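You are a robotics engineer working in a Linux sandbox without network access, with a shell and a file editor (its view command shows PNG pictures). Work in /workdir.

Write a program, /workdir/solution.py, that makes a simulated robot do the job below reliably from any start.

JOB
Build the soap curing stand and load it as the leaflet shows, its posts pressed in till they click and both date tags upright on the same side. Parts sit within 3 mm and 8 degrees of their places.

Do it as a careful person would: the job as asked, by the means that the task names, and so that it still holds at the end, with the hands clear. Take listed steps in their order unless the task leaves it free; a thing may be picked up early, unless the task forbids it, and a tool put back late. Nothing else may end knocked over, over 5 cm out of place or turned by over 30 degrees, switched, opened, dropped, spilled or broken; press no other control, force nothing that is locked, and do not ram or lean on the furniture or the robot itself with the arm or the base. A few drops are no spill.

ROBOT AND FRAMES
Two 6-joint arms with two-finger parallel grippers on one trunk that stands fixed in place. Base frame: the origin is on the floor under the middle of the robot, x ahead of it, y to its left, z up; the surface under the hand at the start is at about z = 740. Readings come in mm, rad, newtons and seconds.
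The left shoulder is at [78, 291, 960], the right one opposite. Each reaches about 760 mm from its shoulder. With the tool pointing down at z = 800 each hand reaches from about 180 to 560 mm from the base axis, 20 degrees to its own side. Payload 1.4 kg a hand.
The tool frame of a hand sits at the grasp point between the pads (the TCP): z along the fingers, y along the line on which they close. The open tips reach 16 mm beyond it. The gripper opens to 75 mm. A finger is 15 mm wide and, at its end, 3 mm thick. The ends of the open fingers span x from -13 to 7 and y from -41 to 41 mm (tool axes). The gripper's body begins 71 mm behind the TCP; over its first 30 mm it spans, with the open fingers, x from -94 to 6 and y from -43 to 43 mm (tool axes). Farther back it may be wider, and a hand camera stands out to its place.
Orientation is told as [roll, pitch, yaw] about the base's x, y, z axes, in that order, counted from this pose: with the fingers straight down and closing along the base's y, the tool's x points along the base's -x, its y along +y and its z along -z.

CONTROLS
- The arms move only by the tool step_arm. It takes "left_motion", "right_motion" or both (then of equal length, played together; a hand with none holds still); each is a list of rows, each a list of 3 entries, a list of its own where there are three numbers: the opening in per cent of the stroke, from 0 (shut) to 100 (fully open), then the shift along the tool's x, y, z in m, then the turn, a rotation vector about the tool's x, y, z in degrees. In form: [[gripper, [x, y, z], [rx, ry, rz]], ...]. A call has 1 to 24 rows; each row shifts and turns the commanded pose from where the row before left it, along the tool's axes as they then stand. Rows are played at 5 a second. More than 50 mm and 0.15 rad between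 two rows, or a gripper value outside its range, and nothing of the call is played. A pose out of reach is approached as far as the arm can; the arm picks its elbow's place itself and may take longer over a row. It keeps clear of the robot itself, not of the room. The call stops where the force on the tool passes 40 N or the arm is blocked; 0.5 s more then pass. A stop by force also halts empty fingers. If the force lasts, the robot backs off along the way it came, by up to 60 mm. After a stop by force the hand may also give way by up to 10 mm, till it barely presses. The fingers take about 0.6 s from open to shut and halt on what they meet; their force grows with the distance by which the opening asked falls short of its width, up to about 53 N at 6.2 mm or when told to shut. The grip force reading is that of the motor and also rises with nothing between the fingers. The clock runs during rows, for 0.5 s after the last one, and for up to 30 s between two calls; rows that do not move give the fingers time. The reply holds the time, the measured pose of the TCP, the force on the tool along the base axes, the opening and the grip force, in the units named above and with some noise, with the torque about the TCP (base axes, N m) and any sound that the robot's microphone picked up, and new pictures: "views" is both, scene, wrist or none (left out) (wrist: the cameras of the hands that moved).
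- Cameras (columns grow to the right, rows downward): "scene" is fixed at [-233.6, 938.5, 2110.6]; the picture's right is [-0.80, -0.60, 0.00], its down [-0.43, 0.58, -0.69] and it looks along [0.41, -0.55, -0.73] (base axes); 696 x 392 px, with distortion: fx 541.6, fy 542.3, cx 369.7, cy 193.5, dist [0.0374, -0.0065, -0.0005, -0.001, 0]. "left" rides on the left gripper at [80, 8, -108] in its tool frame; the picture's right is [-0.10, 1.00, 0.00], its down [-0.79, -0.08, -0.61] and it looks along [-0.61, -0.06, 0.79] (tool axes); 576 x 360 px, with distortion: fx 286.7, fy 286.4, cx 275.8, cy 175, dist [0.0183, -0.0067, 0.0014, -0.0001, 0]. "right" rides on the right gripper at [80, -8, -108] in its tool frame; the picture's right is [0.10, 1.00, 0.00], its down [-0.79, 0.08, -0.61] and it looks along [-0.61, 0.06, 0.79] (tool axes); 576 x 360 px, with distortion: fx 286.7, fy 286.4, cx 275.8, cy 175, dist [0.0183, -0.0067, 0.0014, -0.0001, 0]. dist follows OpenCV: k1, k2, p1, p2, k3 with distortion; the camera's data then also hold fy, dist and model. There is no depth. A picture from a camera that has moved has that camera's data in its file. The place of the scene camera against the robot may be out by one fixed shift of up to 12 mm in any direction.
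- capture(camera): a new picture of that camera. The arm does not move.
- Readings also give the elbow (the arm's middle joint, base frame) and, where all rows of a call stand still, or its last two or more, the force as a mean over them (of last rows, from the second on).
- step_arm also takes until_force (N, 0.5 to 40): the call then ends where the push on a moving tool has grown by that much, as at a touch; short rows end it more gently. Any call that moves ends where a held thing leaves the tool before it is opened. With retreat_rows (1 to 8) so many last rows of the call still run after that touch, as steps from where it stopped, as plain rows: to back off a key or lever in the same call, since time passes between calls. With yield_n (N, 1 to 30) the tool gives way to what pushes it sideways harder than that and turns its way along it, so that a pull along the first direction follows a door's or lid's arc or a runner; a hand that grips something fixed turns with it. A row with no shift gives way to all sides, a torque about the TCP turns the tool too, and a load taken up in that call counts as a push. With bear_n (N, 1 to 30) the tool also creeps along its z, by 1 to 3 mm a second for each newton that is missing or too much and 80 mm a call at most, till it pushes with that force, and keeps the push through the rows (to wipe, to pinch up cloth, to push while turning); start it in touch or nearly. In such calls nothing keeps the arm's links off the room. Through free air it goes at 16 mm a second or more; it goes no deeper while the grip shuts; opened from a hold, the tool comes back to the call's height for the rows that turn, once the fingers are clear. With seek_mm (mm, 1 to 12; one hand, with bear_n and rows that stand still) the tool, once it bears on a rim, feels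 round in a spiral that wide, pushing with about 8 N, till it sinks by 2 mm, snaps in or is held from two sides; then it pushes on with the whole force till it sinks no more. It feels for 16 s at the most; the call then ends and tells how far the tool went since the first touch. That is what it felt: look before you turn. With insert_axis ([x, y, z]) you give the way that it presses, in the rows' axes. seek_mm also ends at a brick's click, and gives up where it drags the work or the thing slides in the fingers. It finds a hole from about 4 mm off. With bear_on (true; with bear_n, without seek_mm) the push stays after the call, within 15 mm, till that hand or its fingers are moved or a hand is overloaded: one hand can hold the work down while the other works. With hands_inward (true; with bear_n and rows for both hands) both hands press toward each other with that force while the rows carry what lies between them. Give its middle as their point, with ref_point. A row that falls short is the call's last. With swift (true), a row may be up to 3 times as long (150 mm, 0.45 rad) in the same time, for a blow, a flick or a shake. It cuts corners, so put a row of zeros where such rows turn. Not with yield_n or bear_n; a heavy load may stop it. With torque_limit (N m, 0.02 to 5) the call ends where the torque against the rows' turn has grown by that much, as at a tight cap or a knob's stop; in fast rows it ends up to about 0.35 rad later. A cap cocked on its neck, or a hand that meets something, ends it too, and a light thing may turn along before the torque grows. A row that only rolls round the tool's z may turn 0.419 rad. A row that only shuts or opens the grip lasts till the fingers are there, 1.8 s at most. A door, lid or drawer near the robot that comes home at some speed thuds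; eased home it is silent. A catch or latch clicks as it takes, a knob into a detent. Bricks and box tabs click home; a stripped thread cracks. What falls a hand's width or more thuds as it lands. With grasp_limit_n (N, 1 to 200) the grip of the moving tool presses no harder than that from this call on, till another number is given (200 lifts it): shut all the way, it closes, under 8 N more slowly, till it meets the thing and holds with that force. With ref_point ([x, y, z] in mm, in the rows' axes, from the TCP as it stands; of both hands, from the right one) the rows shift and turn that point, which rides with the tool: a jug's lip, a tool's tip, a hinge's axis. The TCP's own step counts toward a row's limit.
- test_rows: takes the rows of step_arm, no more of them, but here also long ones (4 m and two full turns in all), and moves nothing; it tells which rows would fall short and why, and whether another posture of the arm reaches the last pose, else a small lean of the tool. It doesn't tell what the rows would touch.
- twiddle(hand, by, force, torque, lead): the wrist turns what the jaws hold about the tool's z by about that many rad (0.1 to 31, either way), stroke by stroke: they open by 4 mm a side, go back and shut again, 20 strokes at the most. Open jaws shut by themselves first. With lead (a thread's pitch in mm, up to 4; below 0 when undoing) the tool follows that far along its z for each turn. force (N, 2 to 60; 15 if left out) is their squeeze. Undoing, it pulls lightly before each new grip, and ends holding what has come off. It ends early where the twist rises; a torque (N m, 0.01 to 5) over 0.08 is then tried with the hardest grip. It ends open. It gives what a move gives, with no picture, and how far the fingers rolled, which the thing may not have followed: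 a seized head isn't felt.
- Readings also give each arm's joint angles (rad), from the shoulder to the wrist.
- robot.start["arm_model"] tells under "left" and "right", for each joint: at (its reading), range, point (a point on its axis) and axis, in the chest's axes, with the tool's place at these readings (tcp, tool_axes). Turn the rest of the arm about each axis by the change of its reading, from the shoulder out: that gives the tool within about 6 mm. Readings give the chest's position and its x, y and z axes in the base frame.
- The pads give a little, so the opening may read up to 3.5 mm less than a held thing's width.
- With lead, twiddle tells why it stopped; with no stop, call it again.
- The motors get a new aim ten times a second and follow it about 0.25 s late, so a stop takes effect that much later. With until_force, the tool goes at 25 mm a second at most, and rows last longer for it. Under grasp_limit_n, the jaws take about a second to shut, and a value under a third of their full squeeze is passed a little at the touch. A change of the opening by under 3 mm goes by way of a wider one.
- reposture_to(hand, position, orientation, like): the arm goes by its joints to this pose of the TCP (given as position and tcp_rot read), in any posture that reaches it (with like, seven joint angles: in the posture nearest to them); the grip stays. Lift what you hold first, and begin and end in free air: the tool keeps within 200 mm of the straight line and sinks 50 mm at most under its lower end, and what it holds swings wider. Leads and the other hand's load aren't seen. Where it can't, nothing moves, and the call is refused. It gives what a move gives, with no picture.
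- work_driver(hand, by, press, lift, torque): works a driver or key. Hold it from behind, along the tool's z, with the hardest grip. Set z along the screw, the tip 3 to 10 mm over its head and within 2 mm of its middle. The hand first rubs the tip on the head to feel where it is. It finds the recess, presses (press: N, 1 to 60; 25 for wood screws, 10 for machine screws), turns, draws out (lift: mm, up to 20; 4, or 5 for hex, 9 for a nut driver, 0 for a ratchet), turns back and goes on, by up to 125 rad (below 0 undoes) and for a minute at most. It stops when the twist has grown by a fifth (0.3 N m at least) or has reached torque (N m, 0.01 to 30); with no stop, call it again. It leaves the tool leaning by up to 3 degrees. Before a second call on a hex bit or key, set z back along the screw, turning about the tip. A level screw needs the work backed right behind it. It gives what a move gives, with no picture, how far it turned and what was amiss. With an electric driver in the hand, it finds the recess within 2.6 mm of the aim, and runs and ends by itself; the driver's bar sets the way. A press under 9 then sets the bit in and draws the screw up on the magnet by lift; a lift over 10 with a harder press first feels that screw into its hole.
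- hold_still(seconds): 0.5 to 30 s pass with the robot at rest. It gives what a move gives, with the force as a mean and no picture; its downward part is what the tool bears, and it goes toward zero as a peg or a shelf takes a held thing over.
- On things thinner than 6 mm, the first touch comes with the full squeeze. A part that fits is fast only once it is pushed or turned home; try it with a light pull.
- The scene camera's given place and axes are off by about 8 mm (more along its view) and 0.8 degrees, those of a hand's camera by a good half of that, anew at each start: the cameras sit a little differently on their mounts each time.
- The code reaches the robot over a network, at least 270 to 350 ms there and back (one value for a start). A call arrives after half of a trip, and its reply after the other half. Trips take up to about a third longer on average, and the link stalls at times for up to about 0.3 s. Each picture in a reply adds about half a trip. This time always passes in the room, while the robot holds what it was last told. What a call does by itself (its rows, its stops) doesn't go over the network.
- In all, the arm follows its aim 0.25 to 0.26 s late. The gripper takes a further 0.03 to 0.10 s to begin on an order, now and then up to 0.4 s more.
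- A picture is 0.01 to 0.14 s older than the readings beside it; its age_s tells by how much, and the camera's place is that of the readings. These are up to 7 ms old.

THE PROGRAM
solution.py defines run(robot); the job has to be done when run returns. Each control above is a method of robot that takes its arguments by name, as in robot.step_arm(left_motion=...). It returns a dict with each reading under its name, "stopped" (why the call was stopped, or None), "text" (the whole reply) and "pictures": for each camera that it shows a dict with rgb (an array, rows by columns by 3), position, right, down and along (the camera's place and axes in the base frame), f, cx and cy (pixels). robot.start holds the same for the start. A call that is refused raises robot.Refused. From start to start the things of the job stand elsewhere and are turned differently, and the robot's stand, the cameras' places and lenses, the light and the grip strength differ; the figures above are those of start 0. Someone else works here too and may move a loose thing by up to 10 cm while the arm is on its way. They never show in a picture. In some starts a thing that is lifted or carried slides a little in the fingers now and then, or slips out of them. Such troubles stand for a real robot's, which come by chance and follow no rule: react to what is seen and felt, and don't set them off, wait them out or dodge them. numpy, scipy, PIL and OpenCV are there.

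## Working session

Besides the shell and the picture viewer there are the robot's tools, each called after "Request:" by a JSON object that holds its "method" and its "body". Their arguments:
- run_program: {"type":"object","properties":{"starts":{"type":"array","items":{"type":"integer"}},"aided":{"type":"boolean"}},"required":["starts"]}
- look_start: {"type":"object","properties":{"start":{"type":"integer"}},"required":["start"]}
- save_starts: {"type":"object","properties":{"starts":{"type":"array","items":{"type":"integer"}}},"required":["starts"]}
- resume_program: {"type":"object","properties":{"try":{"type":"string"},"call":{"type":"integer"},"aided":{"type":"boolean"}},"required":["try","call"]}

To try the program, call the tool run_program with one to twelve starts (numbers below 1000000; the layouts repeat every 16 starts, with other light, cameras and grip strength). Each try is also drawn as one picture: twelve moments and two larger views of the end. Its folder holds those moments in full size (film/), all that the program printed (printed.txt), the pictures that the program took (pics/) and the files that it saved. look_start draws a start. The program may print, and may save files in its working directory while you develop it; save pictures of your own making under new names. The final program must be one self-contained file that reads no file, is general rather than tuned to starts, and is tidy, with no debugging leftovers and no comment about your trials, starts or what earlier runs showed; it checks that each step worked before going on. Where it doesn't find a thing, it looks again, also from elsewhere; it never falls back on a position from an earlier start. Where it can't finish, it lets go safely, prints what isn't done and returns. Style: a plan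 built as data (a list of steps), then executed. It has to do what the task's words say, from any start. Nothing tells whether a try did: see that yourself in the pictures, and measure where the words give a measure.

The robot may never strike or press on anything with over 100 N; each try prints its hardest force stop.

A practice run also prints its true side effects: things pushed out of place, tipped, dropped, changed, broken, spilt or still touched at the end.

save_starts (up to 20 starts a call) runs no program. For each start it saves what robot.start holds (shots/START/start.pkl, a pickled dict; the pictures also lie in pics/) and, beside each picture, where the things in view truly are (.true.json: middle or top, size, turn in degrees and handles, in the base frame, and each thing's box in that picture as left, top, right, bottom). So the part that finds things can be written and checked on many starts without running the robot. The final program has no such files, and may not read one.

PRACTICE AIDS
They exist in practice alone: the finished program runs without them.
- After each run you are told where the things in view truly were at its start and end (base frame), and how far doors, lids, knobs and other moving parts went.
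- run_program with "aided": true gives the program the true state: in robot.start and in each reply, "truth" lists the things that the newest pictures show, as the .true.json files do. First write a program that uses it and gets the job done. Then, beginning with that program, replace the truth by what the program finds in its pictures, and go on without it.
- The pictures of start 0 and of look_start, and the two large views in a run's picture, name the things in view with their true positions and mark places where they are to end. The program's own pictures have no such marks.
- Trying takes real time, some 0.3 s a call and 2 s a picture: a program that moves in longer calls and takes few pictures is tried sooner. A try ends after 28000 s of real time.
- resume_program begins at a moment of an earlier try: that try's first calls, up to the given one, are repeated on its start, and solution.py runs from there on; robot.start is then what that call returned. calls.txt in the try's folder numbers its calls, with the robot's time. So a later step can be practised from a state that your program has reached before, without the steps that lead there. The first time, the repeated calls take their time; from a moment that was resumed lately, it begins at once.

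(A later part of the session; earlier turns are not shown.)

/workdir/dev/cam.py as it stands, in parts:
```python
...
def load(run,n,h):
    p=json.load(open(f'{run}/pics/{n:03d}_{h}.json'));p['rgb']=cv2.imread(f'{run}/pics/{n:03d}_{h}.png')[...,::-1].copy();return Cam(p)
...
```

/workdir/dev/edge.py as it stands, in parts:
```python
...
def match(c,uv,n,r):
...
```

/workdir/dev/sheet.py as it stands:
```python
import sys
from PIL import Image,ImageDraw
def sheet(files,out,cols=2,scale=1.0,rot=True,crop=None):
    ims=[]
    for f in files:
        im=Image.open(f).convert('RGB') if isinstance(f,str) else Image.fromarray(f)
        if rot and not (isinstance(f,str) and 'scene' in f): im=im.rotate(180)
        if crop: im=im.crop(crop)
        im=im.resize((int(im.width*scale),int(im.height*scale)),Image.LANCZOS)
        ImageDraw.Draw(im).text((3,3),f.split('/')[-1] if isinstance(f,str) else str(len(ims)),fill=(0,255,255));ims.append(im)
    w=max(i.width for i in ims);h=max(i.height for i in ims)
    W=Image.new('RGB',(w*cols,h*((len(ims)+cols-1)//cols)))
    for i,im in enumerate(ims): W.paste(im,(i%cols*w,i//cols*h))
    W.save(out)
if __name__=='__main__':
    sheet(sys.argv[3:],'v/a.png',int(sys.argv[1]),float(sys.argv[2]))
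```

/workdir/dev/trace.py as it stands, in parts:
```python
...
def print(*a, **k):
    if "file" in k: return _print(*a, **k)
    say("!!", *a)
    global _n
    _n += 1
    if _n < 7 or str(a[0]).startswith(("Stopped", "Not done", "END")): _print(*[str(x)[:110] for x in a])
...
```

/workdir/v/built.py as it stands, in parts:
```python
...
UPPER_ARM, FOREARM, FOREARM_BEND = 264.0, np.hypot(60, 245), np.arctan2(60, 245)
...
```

```bash
cd /workdir && sed -n 125,330p runs/020_start17/log.txt | cut -c1-190
```

```text
  confirm charcoal soap [-3.1 -2.2  0.6 -0.2  0.8 -2.4] share 0.47 n63
   #88 t184/152/22 r n13 until=18 [ 551.4 -498.6  779.8] F [-2.9  1.1 -0.1] w 43.7 0.0  
   #89 t186/153/22 r n1 grasp=25 [ 552.7 -498.7  778.5] F [ 1.6 -0.1  1.6] w 21.7 21.1  
   #90 t188/154/22 r n4  [ 550.5 -498.3  801.5] F [-0.1 -0.1 -2.6] w 21.7 21.2  
   #91 t190/156/22 r n23  [ 587.  -419.1  884.2] F [1.2 0.3 0.3] w 0.1 26.1 stopped in row 8 (right hand): the held thing left the tool; the commanded pose is now the measured one 
!! Trying again: the charcoal soap slipped out of the fingers
  MISLAY charcoal soap [ 597.1 -442.5  867.5]
   #92 t192/158/23 r n7  [ 538.1 -380.6  938.3] F [-0.4 -0.2  0.8] w 0.1 25.7  
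   #93 picture right
   #94 t196/160/23 r n9  [ 469.9 -443.3  908.5] F [ 2.  -0.1  0.8] w 0.1 25.9  
   #95 picture right
   #96 t200/163/23 r n13  [ 564.5 -314.6  912.2] F [-7.4 -1.7 -1.2] w 0.1 25.8  
   #97 picture right
  STOCK [('honey ', 3), ('honey ', 2), ('honey ', 2), ('clay s', 2), ('charco', 2), ('charco', 'L')]
  FOUND [('charcoal soap', [494.0, -486.0, 752.0], [0.02, 1.0, -0.01], False)] lost []
MOVE charcoal soap [350.4 232.2 765.4] right w22 lean 52>52 askew 0 cost 2.0 SEAT [584.7  98.5 789. ]
   #98 t208/169/25 r n24  [358.6 174.4 865. ] F [ 1.  -0.4  1.5] w 32.0 0.1  
   #99 t209/170/25 r n2  [359.1 173.5 835.8] F [-0.6  0.9  1. ] w 32.0 0.2  
   #100 picture right
  confirm charcoal soap [ 1.2  2.   2.6  1.1 -0.2 -0.8] share 0.90 n78
   #101 t213/172/25 r n11 until=18 [350.4 200.1 788.8] F [-0.1 -1.3  1.1] w 32.0 0.1  
   #102 t214/173/25 r n1 grasp=25 [350.9 200.4 788.3] F [-1.6 -1.9 -0.1] w 21.5 21.3  
   #103 t216/174/25 r n4  [349.4 199.7 810.4] F [ 2.2  2.2 -2. ] w 21.5 20.8  
   #104 t222/178/25 r n24  [554.8  94.9 865. ] F [ 0.1 -0.2  0.2] w 21.5 22.0  
   #105 t223/179/25 r n2  [557.4  97.6 837.9] F [-2.  -2.1  0.4] w 21.5 21.2  
   #106 picture right
  load [ 0.3  0.1  1.9  0.3  0.8 -0.3] share 0.85 n48 rel [-1.1  0.5 30.9  0.3  1.1 -0.2]
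  tray [ 0.6 -2.1  0.1 -0.   0.5 -0.2]
   #107 t225/181/25 r n4  [559.1  95.7 820.4] F [ 4.2  4.2 -2.5] w 21.5 21.1  
   #108 t226/182/25 r n1  [559.3  94.9 821.5] F [-1.  -0.8 -1.3] w 21.5 21.4  
   #109 t228/183/25 r n3  [560.1  95.9 817.1] F [-0.4 -0.3 -0.3] w 21.5 20.6  
  sunk to 7 [ 0.7  0.4 10.5  0.  -0.3 -0.2]
   #110 picture right
  load [-0.7  0.1  1.3  0.2 -2.5  0.2] share 0.87 n66 rel [-0.2  0.6 11.6  0.2 -2.7  0.1]
  tray [-0.2 -0.9 -0.   0.   0.5 -0.2]
  PECK charcoal soap 11.8 
   #111 t230/185/25 r n3  [560.5  95.6 819.5] F [ 0.  -1.  -2.7] w 21.5 20.9  
  sunk to 16 [ 1.1 -0.9 14.2  0.2 -2.9  0.1]
   #112 t232/187/25 r n4  [561.1  96.2 827.3] F [-4.5 -4.  -0.3] w 21.5 21.6  
   #113 t233/188/25 r n3  [559.2  95.1 819.4] F [-0.9 -0.7  1.1] w 21.5 21.4  
  sunk to 7 [-0.9 -1.4 12.5 -0.5  0.1  0.1]
   #114 picture right
  load [ 0.5 -0.  -0.   0.2 -0.  -0.1] share 0.86 n78 rel [-0.5 -1.4 12.5 -0.4  0.2  0.1]
  tray [ 0.1 -1.6  0.1  0.   0.5 -0.3]
  PECK charcoal soap 12.4 
   #115 t235/190/25 r n3  [559.7  95.  823.2] F [ 3.7  2.8 -2.4] w 21.5 21.3  
  sunk to 16 [-0.4 -0.9 16.3 -0.2 -0.   0.1]
   #116 t236/191/25 r n1  [559.6  95.1 823.2] F [-0.9 -0.9 -2.3] w 21.5 21.1  
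   #117 t238/192/25 r n3  [559.6  95.1 818.5] F [-1.4 -0.6  0.4] w 21.5 20.5  
  sunk to 7 [-0.5 -0.8 11.5 -0.3  0.1  0.2]
   #118 picture right
  load [-1.7  0.  -0.1  0.1 -0.3  0.1] share 0.86 n78 rel [-2.1 -0.7 11.6 -0.3 -0.1  0.3]
  tray [ 0.2 -1.6 -0.   0.   0.6 -0.4]
  PECK charcoal soap 11.5 
   #119 t240/194/25 r n3  [560.2  95.1 822.2] F [-0.2 -0.5 -2.6] w 21.5 21.5  
  sunk to 16 [-1.9 -0.7 15.2 -0.1 -0.2  0.3]
   #120 t241/195/25 r n1  [562.6  97.6 826.8] F [-5.7 -5.8  0.2] w 21.5 21.3  
   #121 t242/196/25 r n3  [561.9  97.4 819.8] F [-0.8  0.1  0.8] w 21.5 21.3  
  sunk to 7 [-0.2  1.5 12.7  0.2 -0.1 -0.1]
   #122 picture right
  load [ 1.4  0.1  0.2 -0.1  0.2  0. ] share 0.92 n78 rel [ 0.8  1.8 13.   0.   0.1 -0.1]
  tray [-0.4 -1.1  0.   0.   0.6 -0.3]
  PECK charcoal soap 12.7 
   #123 t244/198/25 r n3  [564.3  98.5 826.8] F [-2.9 -3.5 -1.3] w 21.5 21.1  
  sunk to 16 [ 4.6  2.2 19.9  0.4 -0.3 -0.3]
   #124 t246/199/25 r n3  [564.2  97.7 833.9] F [-0.1  0.9 -0.8] w 21.5 21.9  
  sunk to 26 [ 4.4  1.3 26.8  0.2 -0.  -0.3]
   #125 picture right
  load [-0.4  0.  -0.1  0.1  0.1  0.1] share 0.88 n78 rel [ 4.2  1.5 26.9  0.2  0.1 -0.2]
  tray [ 0.5 -1.8  1.1  0.1  0.5 -0.3]
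   #126 t248/201/25 r n3  [558.8  96.7 823.7] F [ 4.9  5.1 -0.8] w 21.5 20.9  
   #127 t249/202/25 r n1  [559.7  95.7 824. ] F [ 0.4 -0.5 -2. ] w 21.5 20.8  
   #128 t250/204/25 r n3  [560.1  95.6 818.8] F [1.8 1.7 0.1] w 21.5 20.9  
  sunk to 7 [-1.   0.2 10.7  0.3 -0.1  0.1]
   #129 picture right
  load [-0.9 -0.  -0.1  0.  -0.2 -0.1] share 0.87 n78 rel [-2.1  0.2 10.8  0.2 -0.1 -0. ]
  tray [-0.1 -1.   0.6  0.   0.5 -0.2]
  PECK charcoal soap 11.2 
   #130 t252/207/26 r n3  [560.3  94.9 822.5] F [ 0.4 -0.2 -1.8] w 21.5 21.2  
  sunk to 16 [-0.9 -1.5 14.8  0.4 -0.1 -0.2]
   #131 t253/208/26 r n1  [562.9  96.3 829.3] F [-4.5 -4.5 -0.7] w 21.5 21.1  
   #132 t255/209/26 r n3  [562.2  95.3 820.2] F [-1.   0.5  1.2] w 21.5 21.5  
  sunk to 7 [ 0.9 -1.1 12.4  0.2 -0.  -0.3]
   #133 picture right
  load [ 1.1  0.   0.2 -0.1  0.3  0. ] share 0.92 n78 rel [ 2.2 -1.  12.9  0.1  0.3 -0.2]
  tray [ 0.6 -2.3  0.2  0.   0.5 -0.2]
  PECK charcoal soap 13.0 
   #134 t257/211/26 r n3  [561.8  95.8 824.9] F [ 4.2  4.5 -1.2] w 21.5 20.7  
  sunk to 16 [ 1.   0.7 17.8  0.2  0.2 -0.1]
   #135 t258/212/26 r n1  [560.6  96.9 822.6] F [-4.5 -4.6 -1. ] w 21.5 21.2  
   #136 t259/213/26 r n3  [561.3  95.6 816.6] F [-5.1 -5.3  0.3] w 21.5 21.3  
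  sunk to 7 [ 0.5  0.4  9.7 -0.1 -0.1 -0. ]
   #137 t260/214/26 r n2  [561.1  96.4 814.2] F [-2.8 -3.5  0.3] w 21.5 21.2  
  sunk to 2 [ 0.4  1.3  7.4 -0.  -0.4 -0. ]
   #138 picture right
  load [-0.1 -0.  -0.1  0.  -0.1 -0.1] share 0.90 n66 rel [ 0.4  1.5  7.8 -0.  -0.5 -0. ]
  tray [-0.5 -0.2  0.2 -0.   0.6 -0.1]
   #139 t262/217/26 r n2  [562.   97.  812.4] F [-3.5 -4.1  1. ] w 21.5 20.8  
  sunk to -3 [ 2.5 -0.3  5.7  0.2 -0.8 -0.3]
   #140 picture right
  load [-0.   0.   0.  -0.1 -0.   0. ] share 0.89 n64 rel [ 2.6 -0.1  5.7  0.  -0.7 -0.2]
  tray [-0.8 -0.2 -0.4 -0.1  0.6 -0.1]
   #141 t264/221/26 r n2  [563.7  96.4 810.7] F [-0.9  0.7  4.5] w 21.5 21.2  
  sunk to -7 [ 4.6 -1.3  5.2 -0.2 -1.8 -0.8]
   #142 picture right
  load [ 0.  -0.  -0.   0.1  0.  -0. ] share 0.91 n64 rel [ 4.8 -1.2  5.1 -0.2 -1.7 -0.7]
  tray [ 0.2 -2.2 -1.  -0.   0.7 -0.3]
   #143 picture right
  load [-0.  0. -0.  0.  0.  0.] share 0.91 n64 rel [ 3.5  0.9  5.7 -0.2 -1.8 -0.6]
  tray [ 0.1 -2.3 -1.1 -0.   0.7 -0.3]
  PECK charcoal soap 5.9 
   #144 t268/227/26 r n7  [561.   96.  821.9] F [ 0.1  0.4 -3.1] w 21.5 21.6  
  sunk to 16 [ 0.3  0.6 16.5 -0.5 -0.7 -0. ]
   #145 t269/228/26 r n1  [559.3  94.4 821.5] F [ 0.1  0.1 -2. ] w 21.5 20.6  
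   #146 t270/230/26 r n3  [560.7  95.4 818. ] F [2.1 2.8 0.7] w 21.5 21.5  
  sunk to 7 [-0.   0.2 12.5  0.  -0.6  0.1]
   #147 picture right
  load [ 0.  -0.   0.   0.   0.  -0.1] share 0.87 n66 rel [ 0.1  0.4 12.6 -0.  -0.4  0. ]
  tray [ 0.3 -1.9  0.1  0.1  0.6 -0.2]
  PECK charcoal soap 11.0 
   #148 t272/234/26 r n4  [559.3  94.7 823.8] F [-4.3 -3.8  0.1] w 21.5 21.3  
  sunk to 16 [-1.5 -0.8 16.5 -0.4  0.2  0.1]
   #149 t274/235/26 r n3  [558.3  94.4 832.7] F [-0.9 -0.6 -1.8] w 21.5 20.8  
  sunk to 26 [-2.5 -1.1 25.3 -0.5  0.4  0.2]
   #150 picture right
  load [-0.1  0.1  0.1  0.   0.1  0.1] share 0.87 n78 rel [-2.6 -0.9 25.3 -0.6  0.6  0.3]
  tray [-0.1 -0.5  1.5  0.1  0.5 -0.3]
   #151 t276/237/26 r n3  [560.9  95.3 823.6] F [ 4.7  5.9 -2.6] w 21.5 21.0  
   #152 t277/239/26 r n1  [564.3  98.  827.7] F [-6.2 -6.8 -0.4] w 21.5 21.3  
   #153 t278/239/26 r n1  [561.2  96.3 823.3] F [ 4.4  4.7 -2.3] w 21.5 21.4  
   #154 t279/240/26 r n1  [564.3  98.2 830.5] F [-4.2 -4.1 -0.7] w 21.5 21.5  
   #155 t281/242/26 r n4  [563.8  97.1 819.5] F [-3.7 -3.2 -0.2] w 21.5 21.4  
  sunk to 7 [ 3.3  0.2 10.9 -0.2  0.1 -0.1]
   #156 picture right
  load [ 0.3 -0.  -0.  -0.1 -0.1 -0.1] share 0.91 n78 rel [ 3.8  0.1 11.3 -0.3  0.1 -0.2]
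  tray [ 0.4 -2.   0.4  0.   0.5 -0.3]
  PECK charcoal soap 12.1 
   #157 t283/244/26 r n3  [564.6  97.3 823.3] F [ 1.   1.3 -2.3] w 21.5 21.1  
  sunk to 16 [ 4.   1.8 15.9 -0.2 -0.1 -0.2]
   #158 t284/245/26 r n2  [558.9  96.5 824. ] F [ 6.2  6.  -1.6] w 21.5 21.5  
   #159 t285/247/26 r n3  [559.2  96.5 818.6] F [ 2.6  2.6 -0.6] w 21.5 20.9  
  sunk to 7 [-1.2  1.2 11.5  0.3 -0.5 -0.1]
   #160 picture right
  load [-0.8 -0.  -0.1  0.1 -0.2 -0.1] share 0.88 n78 rel [-2.1  1.2 11.6  0.3 -0.6 -0. ]
  tray [-0.7  0.1  0.7  0.   0.5 -0.2]
  PECK charcoal soap 11.1 
   #161 t288/250/26 r n3  [558.8  96.1 823.2] F [-0.5  0.6 -3.1] w 21.5 21.4  
  sunk to 16 [-1.2 -1.3 15.6  0.4 -0.4 -0.1]
   #162 t288/251/26 r n1  [561.   95.7 828.5] F [ 1.2  1.6 -0.5] w 21.5 21.6  
   #163 t290/252/26 r n3  [560.6  94.9 821.3] F [ 0.5 -0.3  0. ] w 21.5 21.0  
  sunk to 7 [ 0.5 -2.6 13.5  0.1 -0.1 -0.1]
   #164 picture right
  load [-0.1  0.   0.1 -0.1 -0.   0.1] share 0.85 n78 rel [ 0.4 -2.5 13.5 -0.1 -0.  -0.1]
  tray [ 0.6 -2.1  0.   0.   0.5 -0.3]
  PECK charcoal soap 14.3 
   #165 t292/254/26 r n3  [560.3  95.6 825. ] F [-2.1 -2.2 -1.5] w 21.5 21.3  
  sunk to 16 [-1.4  0.4 18.   0.1 -0.1  0.1]
   #166 t293/255/26 r n1  [563.8  96.9 825.8] F [-6.8 -6.9 -0.2] w 21.5 21.2  
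   #167 t294/257/26 r n3  [564.2  96.7 818.5] F [-4.1 -4.8  0.9] w 21.5 21.5  
  sunk to 7 [ 2.5  1.3 11.4 -0.1  0.1 -0.1]
   #168 picture right
  load [ 0.2  0.  -0.1  0.   0.2 -0. ] share 0.86 n78 rel [ 2.7  1.7 11.3 -0.2  0.3 -0.1]
  tray [ 0.3 -1.8  0.  -0.   0.6 -0.2]
  PECK charcoal soap 11.3 
   #169 t297/260/26 r n3  [563.9  96.  821.7] F [-0.7  0.1 -1.9] w 21.5 21.5  
  sunk to 16 [ 2.7  0.3 14.5 -0.2  0.3 -0.1]
   #170 t298/261/26 r n3  [563.7  95.9 830.7] F [-0.2  1.1 -2. ] w 21.5 21.3  
  sunk to 26 [ 2.5  0.2 23.4 -0.3  0.5 -0.1]
   #171 picture right
  load [ 0.  -0.   0.  -0.1 -0.   0.2] share 0.80 n78 rel [ 2.6  0.6 23.4 -0.4  0.5  0.1]
  tray [ 0.6 -1.2  1.3  0.1  0.5 -0.3]
   #172 t300/264/27 r n2  [559.2  96.8 826.3] F [ 3.4  3.3 -1.7] w 21.5 20.6  
   #173 t301/265/27 r n1  [557.8  96.8 825. ] F [ 5.5  6.1 -1.5] w 21.5 21.4  
   #174 t302/267/27 r n1  [559.   96.5 826.9] F [-4.1 -4.4 -1.2] w 21.5 20.7  
   #175 t304/268/27 r n3  [558.4  96.2 819.1] F [0.1 0.  0.3] w 21.5 21.4  
  sunk to 7 [-3.1  0.1 10.5  0.   0.1  0.2]
   #176 picture right
  load [ 0.1  0.  -0.1  0.1  0.  -0.2] share 0.85 n78 rel [-3.1  0.5 10.2 -0.   0.3 -0. ]
  tray [-0.4 -0.3  0.1  0.   0.5 -0.2]
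  PECK charcoal soap 11.9 
   #177 t306/271/27 r n3  [558.9  96.7 823.1] F [ 3.1  3.2 -1.3] w 21.5 21.3  
  sunk to 16 [-1.3 -0.3 15.9  0.2  0.1 -0.1]
   #178 t307/271/27 r n1  [561.3  95.2 824.4] F [-6.  -4.6 -0.4] w 21.5 20.3  
   #179 t308/272/27 r n1  [562.8  95.6 824.9] F [-3.5 -4.8 -0.1] w 21.5 20.5  
   #180 t309/274/27 r n1  [561.9  95.  821.6] F [ 6.1  6.8 -2.4] w 21.5 21.1  
   #181 t310/276/27 r n3  [563.4  95.5 817.4] F [-1.9 -1.5  2.1] w 21.5 20.6  
  sunk to 7 [ 3.4 -1.6 10.5  0.1 -0.5 -0.2]
   #182 picture right
  load [ 0.1 -0.   0.   0.  -0.  -0.1] share 0.83 n66 rel [ 3.4 -1.5 10.6  0.  -0.5 -0.2]
  tray [ 0.2 -2.2 -0.3  0.   0.6 -0.2]
  PECK charcoal soap 10.9 
   #183 t312/280/27 r n3  [562.6  95.1 819.9] F [-0.4 -0.6 -2.7] w 21.5 20.8  
  sunk to 16 [ 2.  -0.2 13.4 -0.1 -0.5 -0.2]
   #184 t313/281/27 r n1  [560.6  96.9 826.5] F [-3.8 -3.2 -0.4] w 21.5 21.0  
   #185 t315/283/27 r n3  [560.4  96.1 818.8] F [0.1 0.7 1.7] w 21.5 21.5  
  sunk to 7 [-0.4  0.9 11.9 -0.4  0.3  0.1]
   #186 picture right
  load [-0.1 -0.  -0.  -0.   0.   0.1] share 0.85 n78 rel [-0.3  1.4 11.8 -0.5  0.3  0.2]
  tray [-0.2 -0.5  0.1 -0.   0.6 -0.2]
  PECK charcoal soap 11.6 
   #187 t317/285/27 r n3  [561.   97.9 825.1] F [-3.9 -5.1 -0.8] w 21.5 21.4  
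  sunk to 16 [ 0.6  1.  17.9 -0.5  0.3  0.2]
   #188 t318/287/27 r n1  [558.6  95.9 820.9] F [ 6.6  6.4 -2. ] w 21.5 21.2  
   #189 t319/288/27 r n1  [558.2  94.6 822.3] F [ 5.1  6.3 -2.6] w 21.5 21.0  
   #190 t320/290/27 r n3  [560.2  94.9 819.1] F [4.  4.1 1.2] w 21.5 21.3  
  sunk to 7 [-0.  -1.9 12.3  0.6 -0.6 -0.2]
```

```bash
cd /workdir && sed -n 330,700p runs/020_start17/log.txt | grep -E "MOVE|!!|HOME|PECK|FOUND|MISLAY" | cut -c1-170 | uniq | awk '{ if ($1=="PECK") {n++} else { if (n) print "   pecks", n; n=0; print } }'; cat dev/lib.py | head -80
```

```text
   pecks 3
!! Trying again: the charcoal soap does not go into its place
MOVE charcoal soap [584.6  99.2 816.6] right w21 lean 50>50 askew 0 cost 0.5 SEAT [584.5  13.4 789. ]
   pecks 17
!! Trying again: the charcoal soap does not go into its place
MOVE charcoal soap [585.8  14.4 812.6] right w21 lean 50>50 askew 0 cost 1.1 STAGE [ 537.3 -262.6  771. ]
!! Trying again: the charcoal soap slipped out of the fingers
  MISLAY charcoal soap [ 538.4 -261.2  802.5]
  FOUND [('charcoal soap', [526.0, -263.0, 771.0], [-0.01, -0.0, 1.0], False)] lost []
MOVE charcoal soap [ 526.1 -263.2  770.8] right w22 lean 37>37 askew 0 cost 1.8 SEAT [584.5  13.4 789. ]
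  HOME charcoal soap -0.0 
MOVE clay soap [ 617.4 -436.1  770.8] right w22 lean 45>45 askew 20 cost 3.0 SEAT [ 583.9 -143.7  789. ]
  HOME clay soap 0.4 
MOVE charcoal soap [ 736.2 -333.4  762.7] right w70 lean 52>52 askew 0 cost 6.5 SEAT [ 584.1 -101.2  789. ]
  MISLAY charcoal soap [ 734.3 -333.3  762.2]
!! Trying again: the charcoal soap was not gripped well
  FOUND [('charcoal soap', [754.0, -365.0, 763.0], [-0.0, -0.0, 1.0], False)] lost []
MOVE charcoal soap [ 753.8 -365.   763. ] right w70 lean 52>52 askew 0 cost 7.2 SEAT [ 584.1 -101.2  789. ]
  MISLAY charcoal soap [ 753.8 -365.   763. ]
!! Trying again: the charcoal soap is not seen in its place
  FOUND [] lost []
MOVE charcoal soap [ 753.6 -363.9  762.7] right w70 lean 52>52 askew 0 cost 7.2 SEAT [ 584.1 -101.2  789. ]
  MISLAY charcoal soap [ 752.9 -364.8  762.5]
!! Trying again: the charcoal soap was not gripped well
  FOUND [('charcoal soap', [772.0, -332.0, 763.0], [-0.01, -0.01, 1.0], False)] lost []
MOVE charcoal soap [ 493.8 -486.3  752.5] right w50 lean 21>22 askew 0 cost 8.9 STAGE [ 477.3 -352.6  757. ]
import sys,pickle,glob,time,os;sys.path.insert(0,'/workdir/dev')
exec(compile(''.join(open(f).read() for f in sorted(glob.glob('/workdir/src/*.py'))),'/workdir/v/built.py','exec'))
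open('/workdir/v/built.py','w').write(''.join(open(f).read() for f in sorted(glob.glob('/workdir/src/*.py'))))
np.set_printoptions(precision=2,suppress=True,linewidth=190)
from sheet import sheet
def arms_of(st):
    class R: start=st
    return {h:Arm(R,h,k) for h,k in (('left',1),('right',-1))}
def overlay(p,things,k=2,im=None,others=()):
    if im is None: im=cv2.resize(p.rgb,None,fx=k,fy=k,interpolation=cv2.INTER_CUBIC)
    for t in things:
        pts=visible_edges(p,t,t.pose,others)[0]
        for u in p.project(pts): cv2.circle(im,tuple(int(v) for v in np.round((u+.5)*k-.5)),1 if k>2 else 0,(0,255,255),-1)
    return im
def handline(p,im,k=2):
    m=cv2.resize(p.hand,None,fx=k,fy=k);cs,_=cv2.findContours(m,cv2.RETR_LIST,cv2.CHAIN_APPROX_NONE);cv2.drawContours(im,cs,-1,(255,0,255),1);return im
def unpack(r):
    r['pictures']={h:{**p,'rgb':cv2.imdecode(p['rgb'],1)} for h,p in r['pictures'].items()};return r
def readlog(d):
    f=open(d+'/log.pkl','rb');st=unpack(pickle.load(f));L=[]
    while True:
        try: n,k,r=pickle.load(f)
        except Exception: return st,L
        L.append((n,k,unpack(r)))
def survey_of(s):
    d='/workdir/runs/007_start%d'%s;st,L=readlog(d);A=arms_of(st);E,T=pickle.load(open(d+'/cal.pkl','rb'))
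    A['right'].error,A['left'].error=E;P=[]
    for n,k,r in L:
        if n=='capture': P.append(Picture(r['pictures'][k['camera']],A[k['camera']]))
        else:
            for a in A.values(): a.note(r)
    return A,P,[Thing('base','brown',T[0]),Thing('deck','wood',T[1])],st
sys.path.insert(0,'/workdir')
def truth_things(s):
    from tr import things
    os.chdir('/workdir');out=[]
    for t in things(s%16):
        n=t['name'].split()
        if n[-1]=='soap':
            M=level(t['centre'],t['yaw']-90)
            if t['tilt']==90: M=M@turn(X,90)
            x=Thing('soap',n[1],M);x.tilt=t['tilt'];out.append(x)
        if n[-1]=='tag': x=Thing('tag',n[0],level(t['centre'],0));x.tilt=0;out.append(x)
    b=[x for x in out if x.colour=='orange'][0].position+(188,260,0)
    for y in (229,281,333,385): x=Thing('post','wood',level((b[0]-188,b[1]+y,802),0));x.tilt=0;out.append(x)
    return out,b
def detail(p,t,pose=None,others=(),k=5,size=300):
    pose=t.pose if pose is None else pose
    pts,nr,kd=visible_edges(p,t,pose,others);c=p.project(pose[:3,3]);o=c-size/2/k
    im=cv2.warpAffine(p.rgb,np.array([[k,0,-o[0]*k],[0,k,-o[1]*k]],float),(size,size),flags=cv2.INTER_CUBIC)
    if len(pts):
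        ac=unit((nr@p.pose[:3,:3])[:,:2]);px=p.project(pts);off,cl=match_edges(p,t,px,ac,kd,2)
        for u,a,f,w in zip(px,ac,off,cl):
            g=w*np.exp(-.5*(f/.6)**2);cv2.circle(im,tuple(np.round((u-o)*k).astype(int).tolist()),1,(0,255,255) if g>.5 else (255,0,0) if w<.5 else (255,255,0),-1)
    return im
class Run:
    def __init__(s,d):
        s.d=d='/workdir/runs/'+d;f=open(d+'/log.pkl','rb');s.st=unpack(pickle.load(f));s.L=[None];s.S=[]
        while True:
            try: s.L.append(pickle.load(f))
            except Exception: break
        f=open(d+'/state.pkl','rb')
        while True:
            try: s.S.append(pickle.load(f))
            except Exception: break
        s.A=arms_of(s.st);s.A['right'].error,s.A['left'].error=s.S[-1][2]
    def pic(s,n):
        k=s.L[n][1];a=s.A[k['camera']]
        for m in range(n-1,0,-1):
            if s.L[m][0]=='step_arm': a.note(s.L[m][2]);break
        p=s.L[n][2]['pictures'][k['camera']];return Picture({**p,'rgb':cv2.imdecode(p['rgb'],1)},a)
    def snap(s,n,tag=''):
        c=[x for x in s.S if x[0]<=n and x[1].startswith(tag)];x=[y for y in c if y[0]==c[-1][0]][0]
        T=[]
        for k,c,M,seat in x[3]: T.append(Thing(k,c,M));T[-1].seat=seat and Seat(*seat)
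        tab=Table.__new__(Table);tab.__dict__.update(x[5] or {});return T,dict(x[4]),tab
    def truth(s,n): return s.L[n][2].get('truth')
def grid(ims,cols,name='v/a.png'):
    h=max(i.shape[0] for i in ims);w=max(i.shape[1] for i in ims);ims=[np.pad(i,((0,h-i.shape[0]),(0,w-i.shape[1]),(0,0))) for i in ims]
    ims+=[ims[0]*0]*(-len(ims)%cols);cv2.imwrite('/workdir/'+name,np.vstack([np.hstack(ims[k:k+cols]) for k in range(0,len(ims),cols)])[...,::-1])
```

```bash
cd /workdir/dev && cat > w1.py <<'E'
from lib import *
import re
rows=[]
for d in sorted(glob.glob('/workdir/runs/0[12]*')):
    name=os.path.basename(d)
    if int(name[:3])<14 or not os.path.exists(d+'/log.txt'): continue
    f=open(d+'/log.pkl','rb');st=pickle.load(f);L=[None]
    while True:
        try:
            n,k,r=pickle.load(f);r['pictures']=None;L.append((n,k,r))
        except Exception: break
    cur=None;last=0
    for line in open(d+'/log.txt'):
        m=re.match(r'   #(\d+) t',line)
        if m: last=int(m.group(1))
        if line.startswith('MOVE'):
            cur=dict(run=name,kind=[k for k in('soap','tag','post','deck') if k in line][0],arm='left' if ' left ' in line else 'right',pecks=0,line=line.strip(),home=False,room=None)
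            if 'SEAT' in line: rows.append(cur)
        if line.startswith(('  PECK','  HOME')):
            cur['pecks']+=line.startswith('  PECK');cur['home']|=line.startswith('  HOME')
            j=L[last][2][cur['arm']+'_joint angles'];e=j[2]-FOREARM_BEND
            cur['room']=(UPPER_ARM+FOREARM)*(1-np.cos(e/2))-4
pickle.dump(rows,open('../v/w1.pkl','wb'))
for kind in ('soap','tag','post','deck'):
    R=[r for r in rows if r['kind']==kind and r['room'] is not None]
    for lo,hi in ((-9,4),(4,8),(8,14),(14,22),(22,35),(35,60),(60,400)):
        S=[r for r in R if lo<=r['room']<hi]
        if S: print(kind,lo,hi,len(S),'pecks',sorted(r['pecks'] for r in S)[::-1][:25],'fail',sum(not r['home'] for r in S))
E
timeout 500 python w1.py
```

```text
Traceback (most recent call last):
  File "/workdir/dev/w1.py", line 7, in <module>
    f=open(d+'/log.pkl','rb');st=pickle.load(f);L=[None]
FileNotFoundError: [Errno 2] No such file or directory: '/workdir/runs/014_start2/log.pkl'
```

```bash
cd /workdir/dev && sed -i "s#not os.path.exists(d+'/log.txt')#not os.path.exists(d+'/log.txt') or not os.path.exists(d+'/log.pkl')#" w1.py && timeout 500 python w1.py; du -sh ../runs; df -h /workdir | tail -1
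```

```text
soap -9 4 128 pecks [18, 18, 18, 18, 18, 17, 10, 5, 5, 5, 4, 3, 3, 3, 3, 2, 2, 2, 2, 1, 1, 1, 1, 1, 1] fail 10
tag -9 4 20 pecks [11, 8, 7, 3, 2, 1, 1, 1, 0, 0, 0, 0, 0, 0, 0, 0, 0, 0, 0, 0] fail 3
post -9 4 31 pecks [3, 1, 1, 0, 0, 0, 0, 0, 0, 0, 0, 0, 0, 0, 0, 0, 0, 0, 0, 0, 0, 0, 0, 0, 0] fail 0
deck -9 4 7 pecks [9, 8, 7, 0, 0, 0, 0] fail 0
1.5G	../runs
/dev/vda        252G  3.1G   79G   4% /
```

```bash
cd /workdir/dev && sed -i "s#e=j\[2\]-FOREARM#e=j[3]-FOREARM#" w1.py && timeout 500 python w1.py; python - <<'E'
import pickle
for r in pickle.load(open('/workdir/v/w1.pkl','rb')):
    if r['pecks']>3: print(r['run'],r['pecks'],r['home'],'room %.0f'%r['room'],r['line'][:110])
E
```

```text
soap -9 4 3 pecks [18, 17, 0] fail 1
soap 4 8 7 pecks [1, 1, 1, 0, 0, 0, 0] fail 1
soap 8 14 7 pecks [18, 0, 0, 0, 0, 0, 0] fail 1
soap 14 22 8 pecks [0, 0, 0, 0, 0, 0, 0, 0] fail 0
soap 22 35 33 pecks [5, 5, 1, 1, 0, 0, 0, 0, 0, 0, 0, 0, 0, 0, 0, 0, 0, 0, 0, 0, 0, 0, 0, 0, 0] fail 1
soap 35 60 28 pecks [4, 3, 2, 2, 2, 1, 1, 0, 0, 0, 0, 0, 0, 0, 0, 0, 0, 0, 0, 0, 0, 0, 0, 0, 0] fail 0
soap 60 400 42 pecks [18, 18, 18, 10, 5, 3, 3, 3, 2, 1, 1, 0, 0, 0, 0, 0, 0, 0, 0, 0, 0, 0, 0, 0, 0] fail 6
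tag 8 14 1 pecks [1] fail 0
tag 14 22 7 pecks [11, 1, 0, 0, 0, 0, 0] fail 1
tag 22 35 3 pecks [2, 0, 0] fail 1
tag 35 60 1 pecks [3] fail 0
tag 60 400 8 pecks [8, 7, 1, 0, 0, 0, 0, 0] fail 1
post 4 8 1 pecks [0] fail 0
post 8 14 1 pecks [0] fail 0
post 14 22 3 pecks [1, 0, 0] fail 0
post 22 35 5 pecks [0, 0, 0, 0, 0] fail 0
post 35 60 11 pecks [3, 1, 0, 0, 0, 0, 0, 0, 0, 0, 0] fail 0
post 60 400 10 pecks [0, 0, 0, 0, 0, 0, 0, 0, 0, 0] fail 0
deck 14 22 3 pecks [7, 0, 0] fail 0
deck 22 35 2 pecks [9, 8] fail 0
deck 35 60 2 pecks [0, 0] fail 0
017_start3 5 True room 123 MOVE charcoal soap [ 374.5 -385.4  771.4] right w22 lean 15>15 askew 0 cost 0.5 SEAT [ 547.9 -198.2  789. ]
017_start3 10 False room 83 MOVE charcoal soap [ 550.4 -295.4  770.9] right w22 lean 15>15 askew 0 cost 1.0 SEAT [ 549.8 -113.2  789. ]
017_start3 5 False room 32 MOVE charcoal soap [ 551.1 -295.2  772.1] right w22 lean 15>15 askew 0 cost 1.8 SEAT [ 549.8 -113.2  789. ]
017_start3 9 True room 29 MOVE deck [ 417.7 -119.6  746.9] right w50 lean -14>-14 askew 0 cost 1.9 SEAT [536.5 -78.1 846. ]
017_start3 11 False room 20 MOVE orange tag [412.9 -85.5 765.2] right w3 lean 41>40 askew 0 cost 2.5 SEAT [571.6 -81.4 874. ]
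017_start4 18 False room 61 MOVE charcoal soap [716.3 162.8 762.8] left w22 lean 51>52 askew 40 cost 6.3 SEAT [583.6  -0.8 789. ]
017_start4 18 False room 60 MOVE charcoal soap [580.    0.7 812.2] left w21 lean 47>47 askew 0 cost 2.3 SEAT [583.6  -0.8 789. ]
020_start17 18 False room 11 MOVE charcoal soap [350.4 232.2 765.4] right w22 lean 52>52 askew 0 cost 2.0 SEAT [584.7  98.5 789. ]
020_start17 18 False room 69 MOVE charcoal soap [584.6  99.2 816.6] right w21 lean 50>50 askew 0 cost 0.5 SEAT [584.5  13.4 789. ]
020_start17 18 False room 1 MOVE charcoal soap [ 475.1 -357.   758.9] right w70 lean 52>-37 askew 0 cost 4.5 SEAT [ 584.1 -101.2  789. ]
020_start17 17 True room 2 MOVE charcoal soap [583.7 -99.1 812.7] right w69 lean -28>-28 askew 0 cost 3.1 SEAT [ 584.1 -101.2  789. ]
020_start19 4 True room 45 MOVE clay soap [551.5 233.1 771.7] left w22 lean 37>37 askew 0 cost 1.4 SEAT [551.5 -41.2 789. ]
020_start19 5 True room 24 MOVE charcoal soap [ 461.7 -340.5  758.8] right w70 lean -29>60 askew 0 cost 4.5 SEAT [ 547.7 -198.3  789. ]
020_start19 7 True room 20 MOVE deck [392.1 -99.2 750.1] right w50 lean -22>-22 askew 0 cost 2.1 SEAT [550.6 -77.2 846. ]
020_start31 8 True room 27 MOVE deck [ 397.  -244.1  746.7] right w50 lean 7>7 askew 0 cost 1.0 SEAT [ 535.1 -222.6  846. ]
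020_start31 8 False room 68 MOVE orange tag [ 498.2 -214.1  881.1] right w3 lean 2>19 askew 0 cost 2.1 SEAT [ 499.  -222.6  874. ]
020_start31 7 True room 80 MOVE orange tag [ 384.8 -190.5  775.8] right w3 lean 17>14 askew 0 cost 0.8 SEAT [ 498.2 -222.6  874. ]
```

```bash
cd /workdir && grep -n "MOVE" runs/020_start17/log.txt | sed -n 1,40p | cut -c1-150; awk '/MOVE charcoal soap \[584.6/{f=1} f{print; n++} n>62{exit}' runs/020_start17/log.txt | cut -c1-150
```

```text
43:MOVE clay soap [567.9 389.8 771.6] left w22 lean 30>30 askew 0 cost 0.7 SEAT [584.6  56.  789. ]
69:MOVE clay soap [536.5 274.9 771.4] left w22 lean 45>45 askew 0 cost 1.3 SEAT [584.2 -58.7 789. ]
121:MOVE charcoal soap [ 560.6 -522.3  763.4] right w22 lean 52>52 askew 0 cost 1.9 SEAT [584.5  13.4 789. ]
140:MOVE charcoal soap [350.4 232.2 765.4] right w22 lean 52>52 askew 0 cost 2.0 SEAT [584.7  98.5 789. ]
364:MOVE charcoal soap [584.6  99.2 816.6] right w21 lean 50>50 askew 0 cost 0.5 SEAT [584.5  13.4 789. ]
566:MOVE charcoal soap [585.8  14.4 812.6] right w21 lean 50>50 askew 0 cost 1.1 STAGE [ 537.3 -262.6  771. ]
578:MOVE charcoal soap [ 526.1 -263.2  770.8] right w22 lean 37>37 askew 0 cost 1.8 SEAT [584.5  13.4 789. ]
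607:MOVE clay soap [ 617.4 -436.1  770.8] right w22 lean 45>45 askew 20 cost 3.0 SEAT [ 583.9 -143.7  789. ]
635:MOVE charcoal soap [ 736.2 -333.4  762.7] right w70 lean 52>52 askew 0 cost 6.5 SEAT [ 584.1 -101.2  789. ]
658:MOVE charcoal soap [ 753.8 -365.   763. ] right w70 lean 52>52 askew 0 cost 7.2 SEAT [ 584.1 -101.2  789. ]
671:MOVE charcoal soap [ 753.6 -363.9  762.7] right w70 lean 52>52 askew 0 cost 7.2 SEAT [ 584.1 -101.2  789. ]
696:MOVE charcoal soap [ 493.8 -486.3  752.5] right w50 lean 21>22 askew 0 cost 8.9 STAGE [ 477.3 -352.6  757. ]
715:MOVE charcoal soap [ 475.1 -357.   758.9] right w70 lean 52>-37 askew 0 cost 4.5 SEAT [ 584.1 -101.2  789. ]
965:MOVE charcoal soap [583.7 -99.1 812.7] right w69 lean -28>-28 askew 0 cost 3.1 SEAT [ 584.1 -101.2  789. ]
1189:MOVE charcoal soap [ 771.5 -332.3  762.7] right w0 lean 60>60 askew 0 cost -23.5 STAGE [ 721.  -300.   762.7]
1207:MOVE charcoal soap [ 772.2 -333.3  763.1] right w0 lean 60>60 askew 0 cost -23.5 STAGE [ 721.7 -300.9  763.1]
1224:MOVE charcoal soap [ 772.2 -332.3  762.6] right w0 lean 60>60 askew 0 cost -23.5 STAGE [ 721.7 -300.   762.6]
1237:MOVE charcoal soap [ 771.5 -332.2  762.1] right w0 lean 60>60 askew 0 cost -23.5 STAGE [ 720.9 -299.9  762.1]
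1254:MOVE charcoal soap [ 772.1 -333.5  762.8] right w0 lean 60>60 askew 0 cost -23.5 STAGE [ 721.6 -301.1  762.8]
1271:MOVE charcoal soap [ 772.4 -332.6  761.9] right w0 lean 60>60 askew 0 cost -23.5 STAGE [ 721.9 -300.3  761.9]
1288:MOVE charcoal soap [ 772.2 -333.6  762.6] right w0 lean 60>60 askew 0 cost -23.5 STAGE [ 721.7 -301.2  762.6]
1301:MOVE charcoal soap [ 771.5 -332.5  762.4] right w0 lean 60>60 askew 0 cost -23.5 STAGE [ 721.  -300.2  762.4]
1318:MOVE honey soap [ 611.  -254.3  769.9] right w70 lean 30>30 askew 0 cost 2.3 STAGE [ 507.3 -502.6  765. ]
1344:MOVE charcoal soap [ 771.6 -332.4  762.7] right w70 lean 55>52 askew 0 cost 11.1 STAGE [ 462.3 -247.6  771. ]
1367:MOVE charcoal soap [ 464.7 -248.7  770.5] right w22 lean 52>52 askew 0 cost 1.6 SEAT [584.7  98.5 789. ]
1403:MOVE blue tag [ 395.2 -373.7  767.1] right w3 lean 29>29 askew 0 cost 1.5 SEAT [547.4 -22.5 784. ]
1441:MOVE post [398.2 364.3 802.5] left w18 lean 29>29 askew 0 cost 1.2 SEAT [618.9 139.4 805. ]
1467:MOVE post [397.4 207.3 801.9] right w18 lean 37>37 askew 0 cost 1.8 SEAT [ 617.8 -184.8  805. ]
1494:MOVE post [398.1 311.9 802.4] left w18 lean 22>22 askew 0 cost 0.5 SEAT [550.9 139.6 805. ]
1519:MOVE post [397.7 259.4 802.6] right w18 lean 44>45 askew 0 cost 2.7 SEAT [ 549.8 -184.6  805. ]
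1552:MOVE deck [443.7 -23.8 746.3] right w10 lean 44>45 askew 0 cost 0.6 SEAT [584.3 -22.6 846. ]
1584:MOVE honey soap [ 541.9 -396.   770.8] right w22 lean 29>30 askew 0 cost 0.7 SEAT [ 583.9 -143.7  879. ]
1610:MOVE honey soap [ 430.5 -434.4  772.7] right w22 lean 36>37 askew 0 cost 0.9 SEAT [584.2 -58.7 879. ]
1639:MOVE rose soap [465.5 471.  766. ] left w22 lean 29>30 askew 0 cost 1.1 SEAT [584.7  98.5 879. ]
1669:MOVE rose soap [613.9 304.  771.1] left w22 lean 44>45 askew 0 cost 1.2 SEAT [584.5  13.4 879. ]
1697:MOVE rose soap [454.8 218.3 771. ] right w22 lean 52>52 askew 0 cost 1.9 SEAT [ 584.1 -101.2  879. ]
1728:MOVE honey soap [ 509.3 -500.1  767.7] right w22 lean 52>52 askew -10 cost 2.4 SEAT [584.6  56.  879. ]
1760:MOVE orange tag [ 395.5 -283.1  767.9] right w3 lean 29>29 askew 0 cost 2.1 SEAT [545.9 -22.5 878.8]
MOVE charcoal soap [584.6  99.2 816.6] right w21 lean 50>50 askew 0 cost 0.5 SEAT [584.5  13.4 789. ]
   #205 t340/316/27 r n10  [557.6  10.1 835.3] F [-0.5  0.7  0. ] w 21.5 21.6  
   #206 picture right
  load [-0.4  0.1 -0.   0.1 -0.   0.2] share 0.84 n78 rel [-2.6 -2.4 29.2 -0.1  0.1 -0.1]
  tray [-0.1 -0.7 -0.7 -0.1  0.5 -0.1]
   #207 t342/318/27 r n3  [559.9  13.3 820.1] F [-0.3 -0.5 -0.6] w 21.5 20.9  
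   #208 t343/319/27 r n1  [560.8  11.8 819.5] F [-2.5 -0.7 -0.6] w 21.5 21.0  
   #209 t344/321/27 r n3  [563.9  12.6 815.6] F [-4.3 -3.5  3.1] w 21.5 21.1  
  sunk to 7 [ 3.7  0.7 10.3  0.3 -0.6 -0.2]
   #210 picture right
  load [ 0.4 -0.1 -0.   0.1  0.  -0.2] share 0.86 n66 rel [ 4.1  1.  10.4  0.2 -0.5 -0.3]
  tray [ 0.2 -1.2 -1.2 -0.   0.7 -0.1]
  PECK charcoal soap 10.8 
   #211 t346/325/27 r n3  [563.4  12.  818.1] F [-0.8 -0.1 -1.9] w 21.5 21.1  
  sunk to 16 [ 2.9  0.4 12.9  0.  -0.1 -0.2]
   #212 t347/325/27 r n1  [560.   11.5 820.6] F [ 3.7  2.9 -2.4] w 21.5 21.4  
   #213 t349/327/27 r n3  [560.   12.9 816.9] F [-1.5 -1.8  3.2] w 21.5 21.3  
  sunk to 7 [-0.4  1.6 11.8  0.3 -0.3  0.1]
   #214 picture right
  load [ 0.1  0.  -0.  -0.1  0.1  0.1] share 0.84 n66 rel [-0.5  1.8 11.9  0.1 -0.1  0.3]
  tray [-0.6 -0.  -0.7 -0.   0.6 -0.1]
  PECK charcoal soap 11.3 
   #215 t351/331/27 r n3  [558.6  12.1 820.1] F [ 0.2 -0.1 -3. ] w 21.5 21.7  
  sunk to 16 [-1.  -0.3 14.3 -0.   0.2  0.3]
   #216 t352/332/27 r n1  [559.9  12.1 822.4] F [ 0.2 -0.2 -2.4] w 21.5 21.3  
   #217 t353/333/27 r n3  [558.8  12.3 817.2] F [-2.6 -2.9  1.6] w 21.5 21.1  
  sunk to 7 [-0.8 -0.2 11.4 -0.1  0.3  0.2]
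   #218 picture right
  load [-0.  -0.   0.  -0.1 -0.   0.1] share 0.85 n66 rel [-0.5  0.4 11.4 -0.2  0.2  0.4]
  tray [-0.3  0.3 -0.7 -0.   0.6 -0.1]
  PECK charcoal soap 11.4 
   #219 t355/336/27 r n3  [559.   11.3 822.6] F [ 1.8  1.1 -1.9] w 21.5 21.9  
  sunk to 16 [-0.9 -1.6 16.8 -0.2  0.3  0.2]
   #220 t356/337/27 r n1  [560.9  14.6 824.5] F [-3.2 -3.5 -1. ] w 21.5 20.6  
   #221 t357/338/27 r n1  [561.3  13.5 824.5] F [ 0.9  0.4 -0.6] w 21.5 21.1  
   #222 t359/340/27 r n4  [562.1  13.4 816.2] F [-0.1 -0.3  2.6] w 21.5 21.1  
  sunk to 7 [ 2.4  0.5 10.7  0.2 -0.3 -0.1]
   #223 picture right
  load [-0.   0.  -0.   0.1  0.  -0.1] share 0.86 n66 rel [ 2.5  0.8 10.8  0.3 -0.2 -0.2]
  tray [-0.4 -0.3 -1.  -0.   0.6 -0.1]
  PECK charcoal soap 10.9 
   #224 t361/343/28 r n3  [561.7  12.  818.5] F [ 2.3  2.1 -1.8] w 21.5 21.4  
  sunk to 16 [ 2.  -0.3 13.1  0.2 -0.1 -0.3]
   #225 t363/344/28 r n3  [561.3  11.9 828.4] F [ 1.   1.9 -3.3] w 21.5 20.9  
  sunk to 26 [ 1.5 -0.5 22.9  0.1  0.  -0.3]
   #226 picture right
  load [-0.1  0.   0.1 -0.  -0.1  0.1] share 0.86 n78 rel [ 1.3 -0.6 22.8 -0.   0.  -0.2]
  tray [ 0.3 -0.7  0.9  0.1  0.6 -0.2]
   #227 t364/346/28 r n2  [559.2  12.4 824.6] F [ 2.8  1.1 -1.2] w 21.5 21.4  
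   #228 t366/348/28 r n3  [558.9  12.5 817.3] F [-2.1 -1.6  1. ] w 21.5 20.7  
  sunk to 7 [-1.7  0.7 10.   0.   0.1 -0.1]
   #229 picture right
  load [ 0.2 -0.  -0.1 -0.   0.1 -0.1] share 0.87 n66 rel [-1.5  0.8 10.1 -0.1  0.2 -0.1]
  tray [-0.3  0.6 -0.5  0.   0.6 -0. ]
  PECK charcoal soap 11.4 
   #230 t368/351/28 r n3  [559.5  12.6 821.4] F [ 1.1  1.6 -1.9] w 21.5 21.1  
  sunk to 16 [-0.3 -0.6 15.4  0.1  0.1 -0.3]
   #231 t369/352/28 r n1  [560.2  11.9 821.9] F [ 4.1  2.8 -3. ] w 21.5 21.1  
   #232 t370/353/28 r n3  [560.4  10.6 817.1] F [-0.1 -0.2  0.3] w 21.5 20.8  
  sunk to 7 [ 0.7 -2.6 11.3 -0.1 -0.2 -0.1]
   #233 picture right
  load [ 0. -0.  0. -0. -0. -0.] share 0.85 n66 rel [ 0.7 -2.5 11.5 -0.2 -0.2  0. ]
  tray [ 0.5 -1.4 -0.7 -0.   0.6 -0.2]
```

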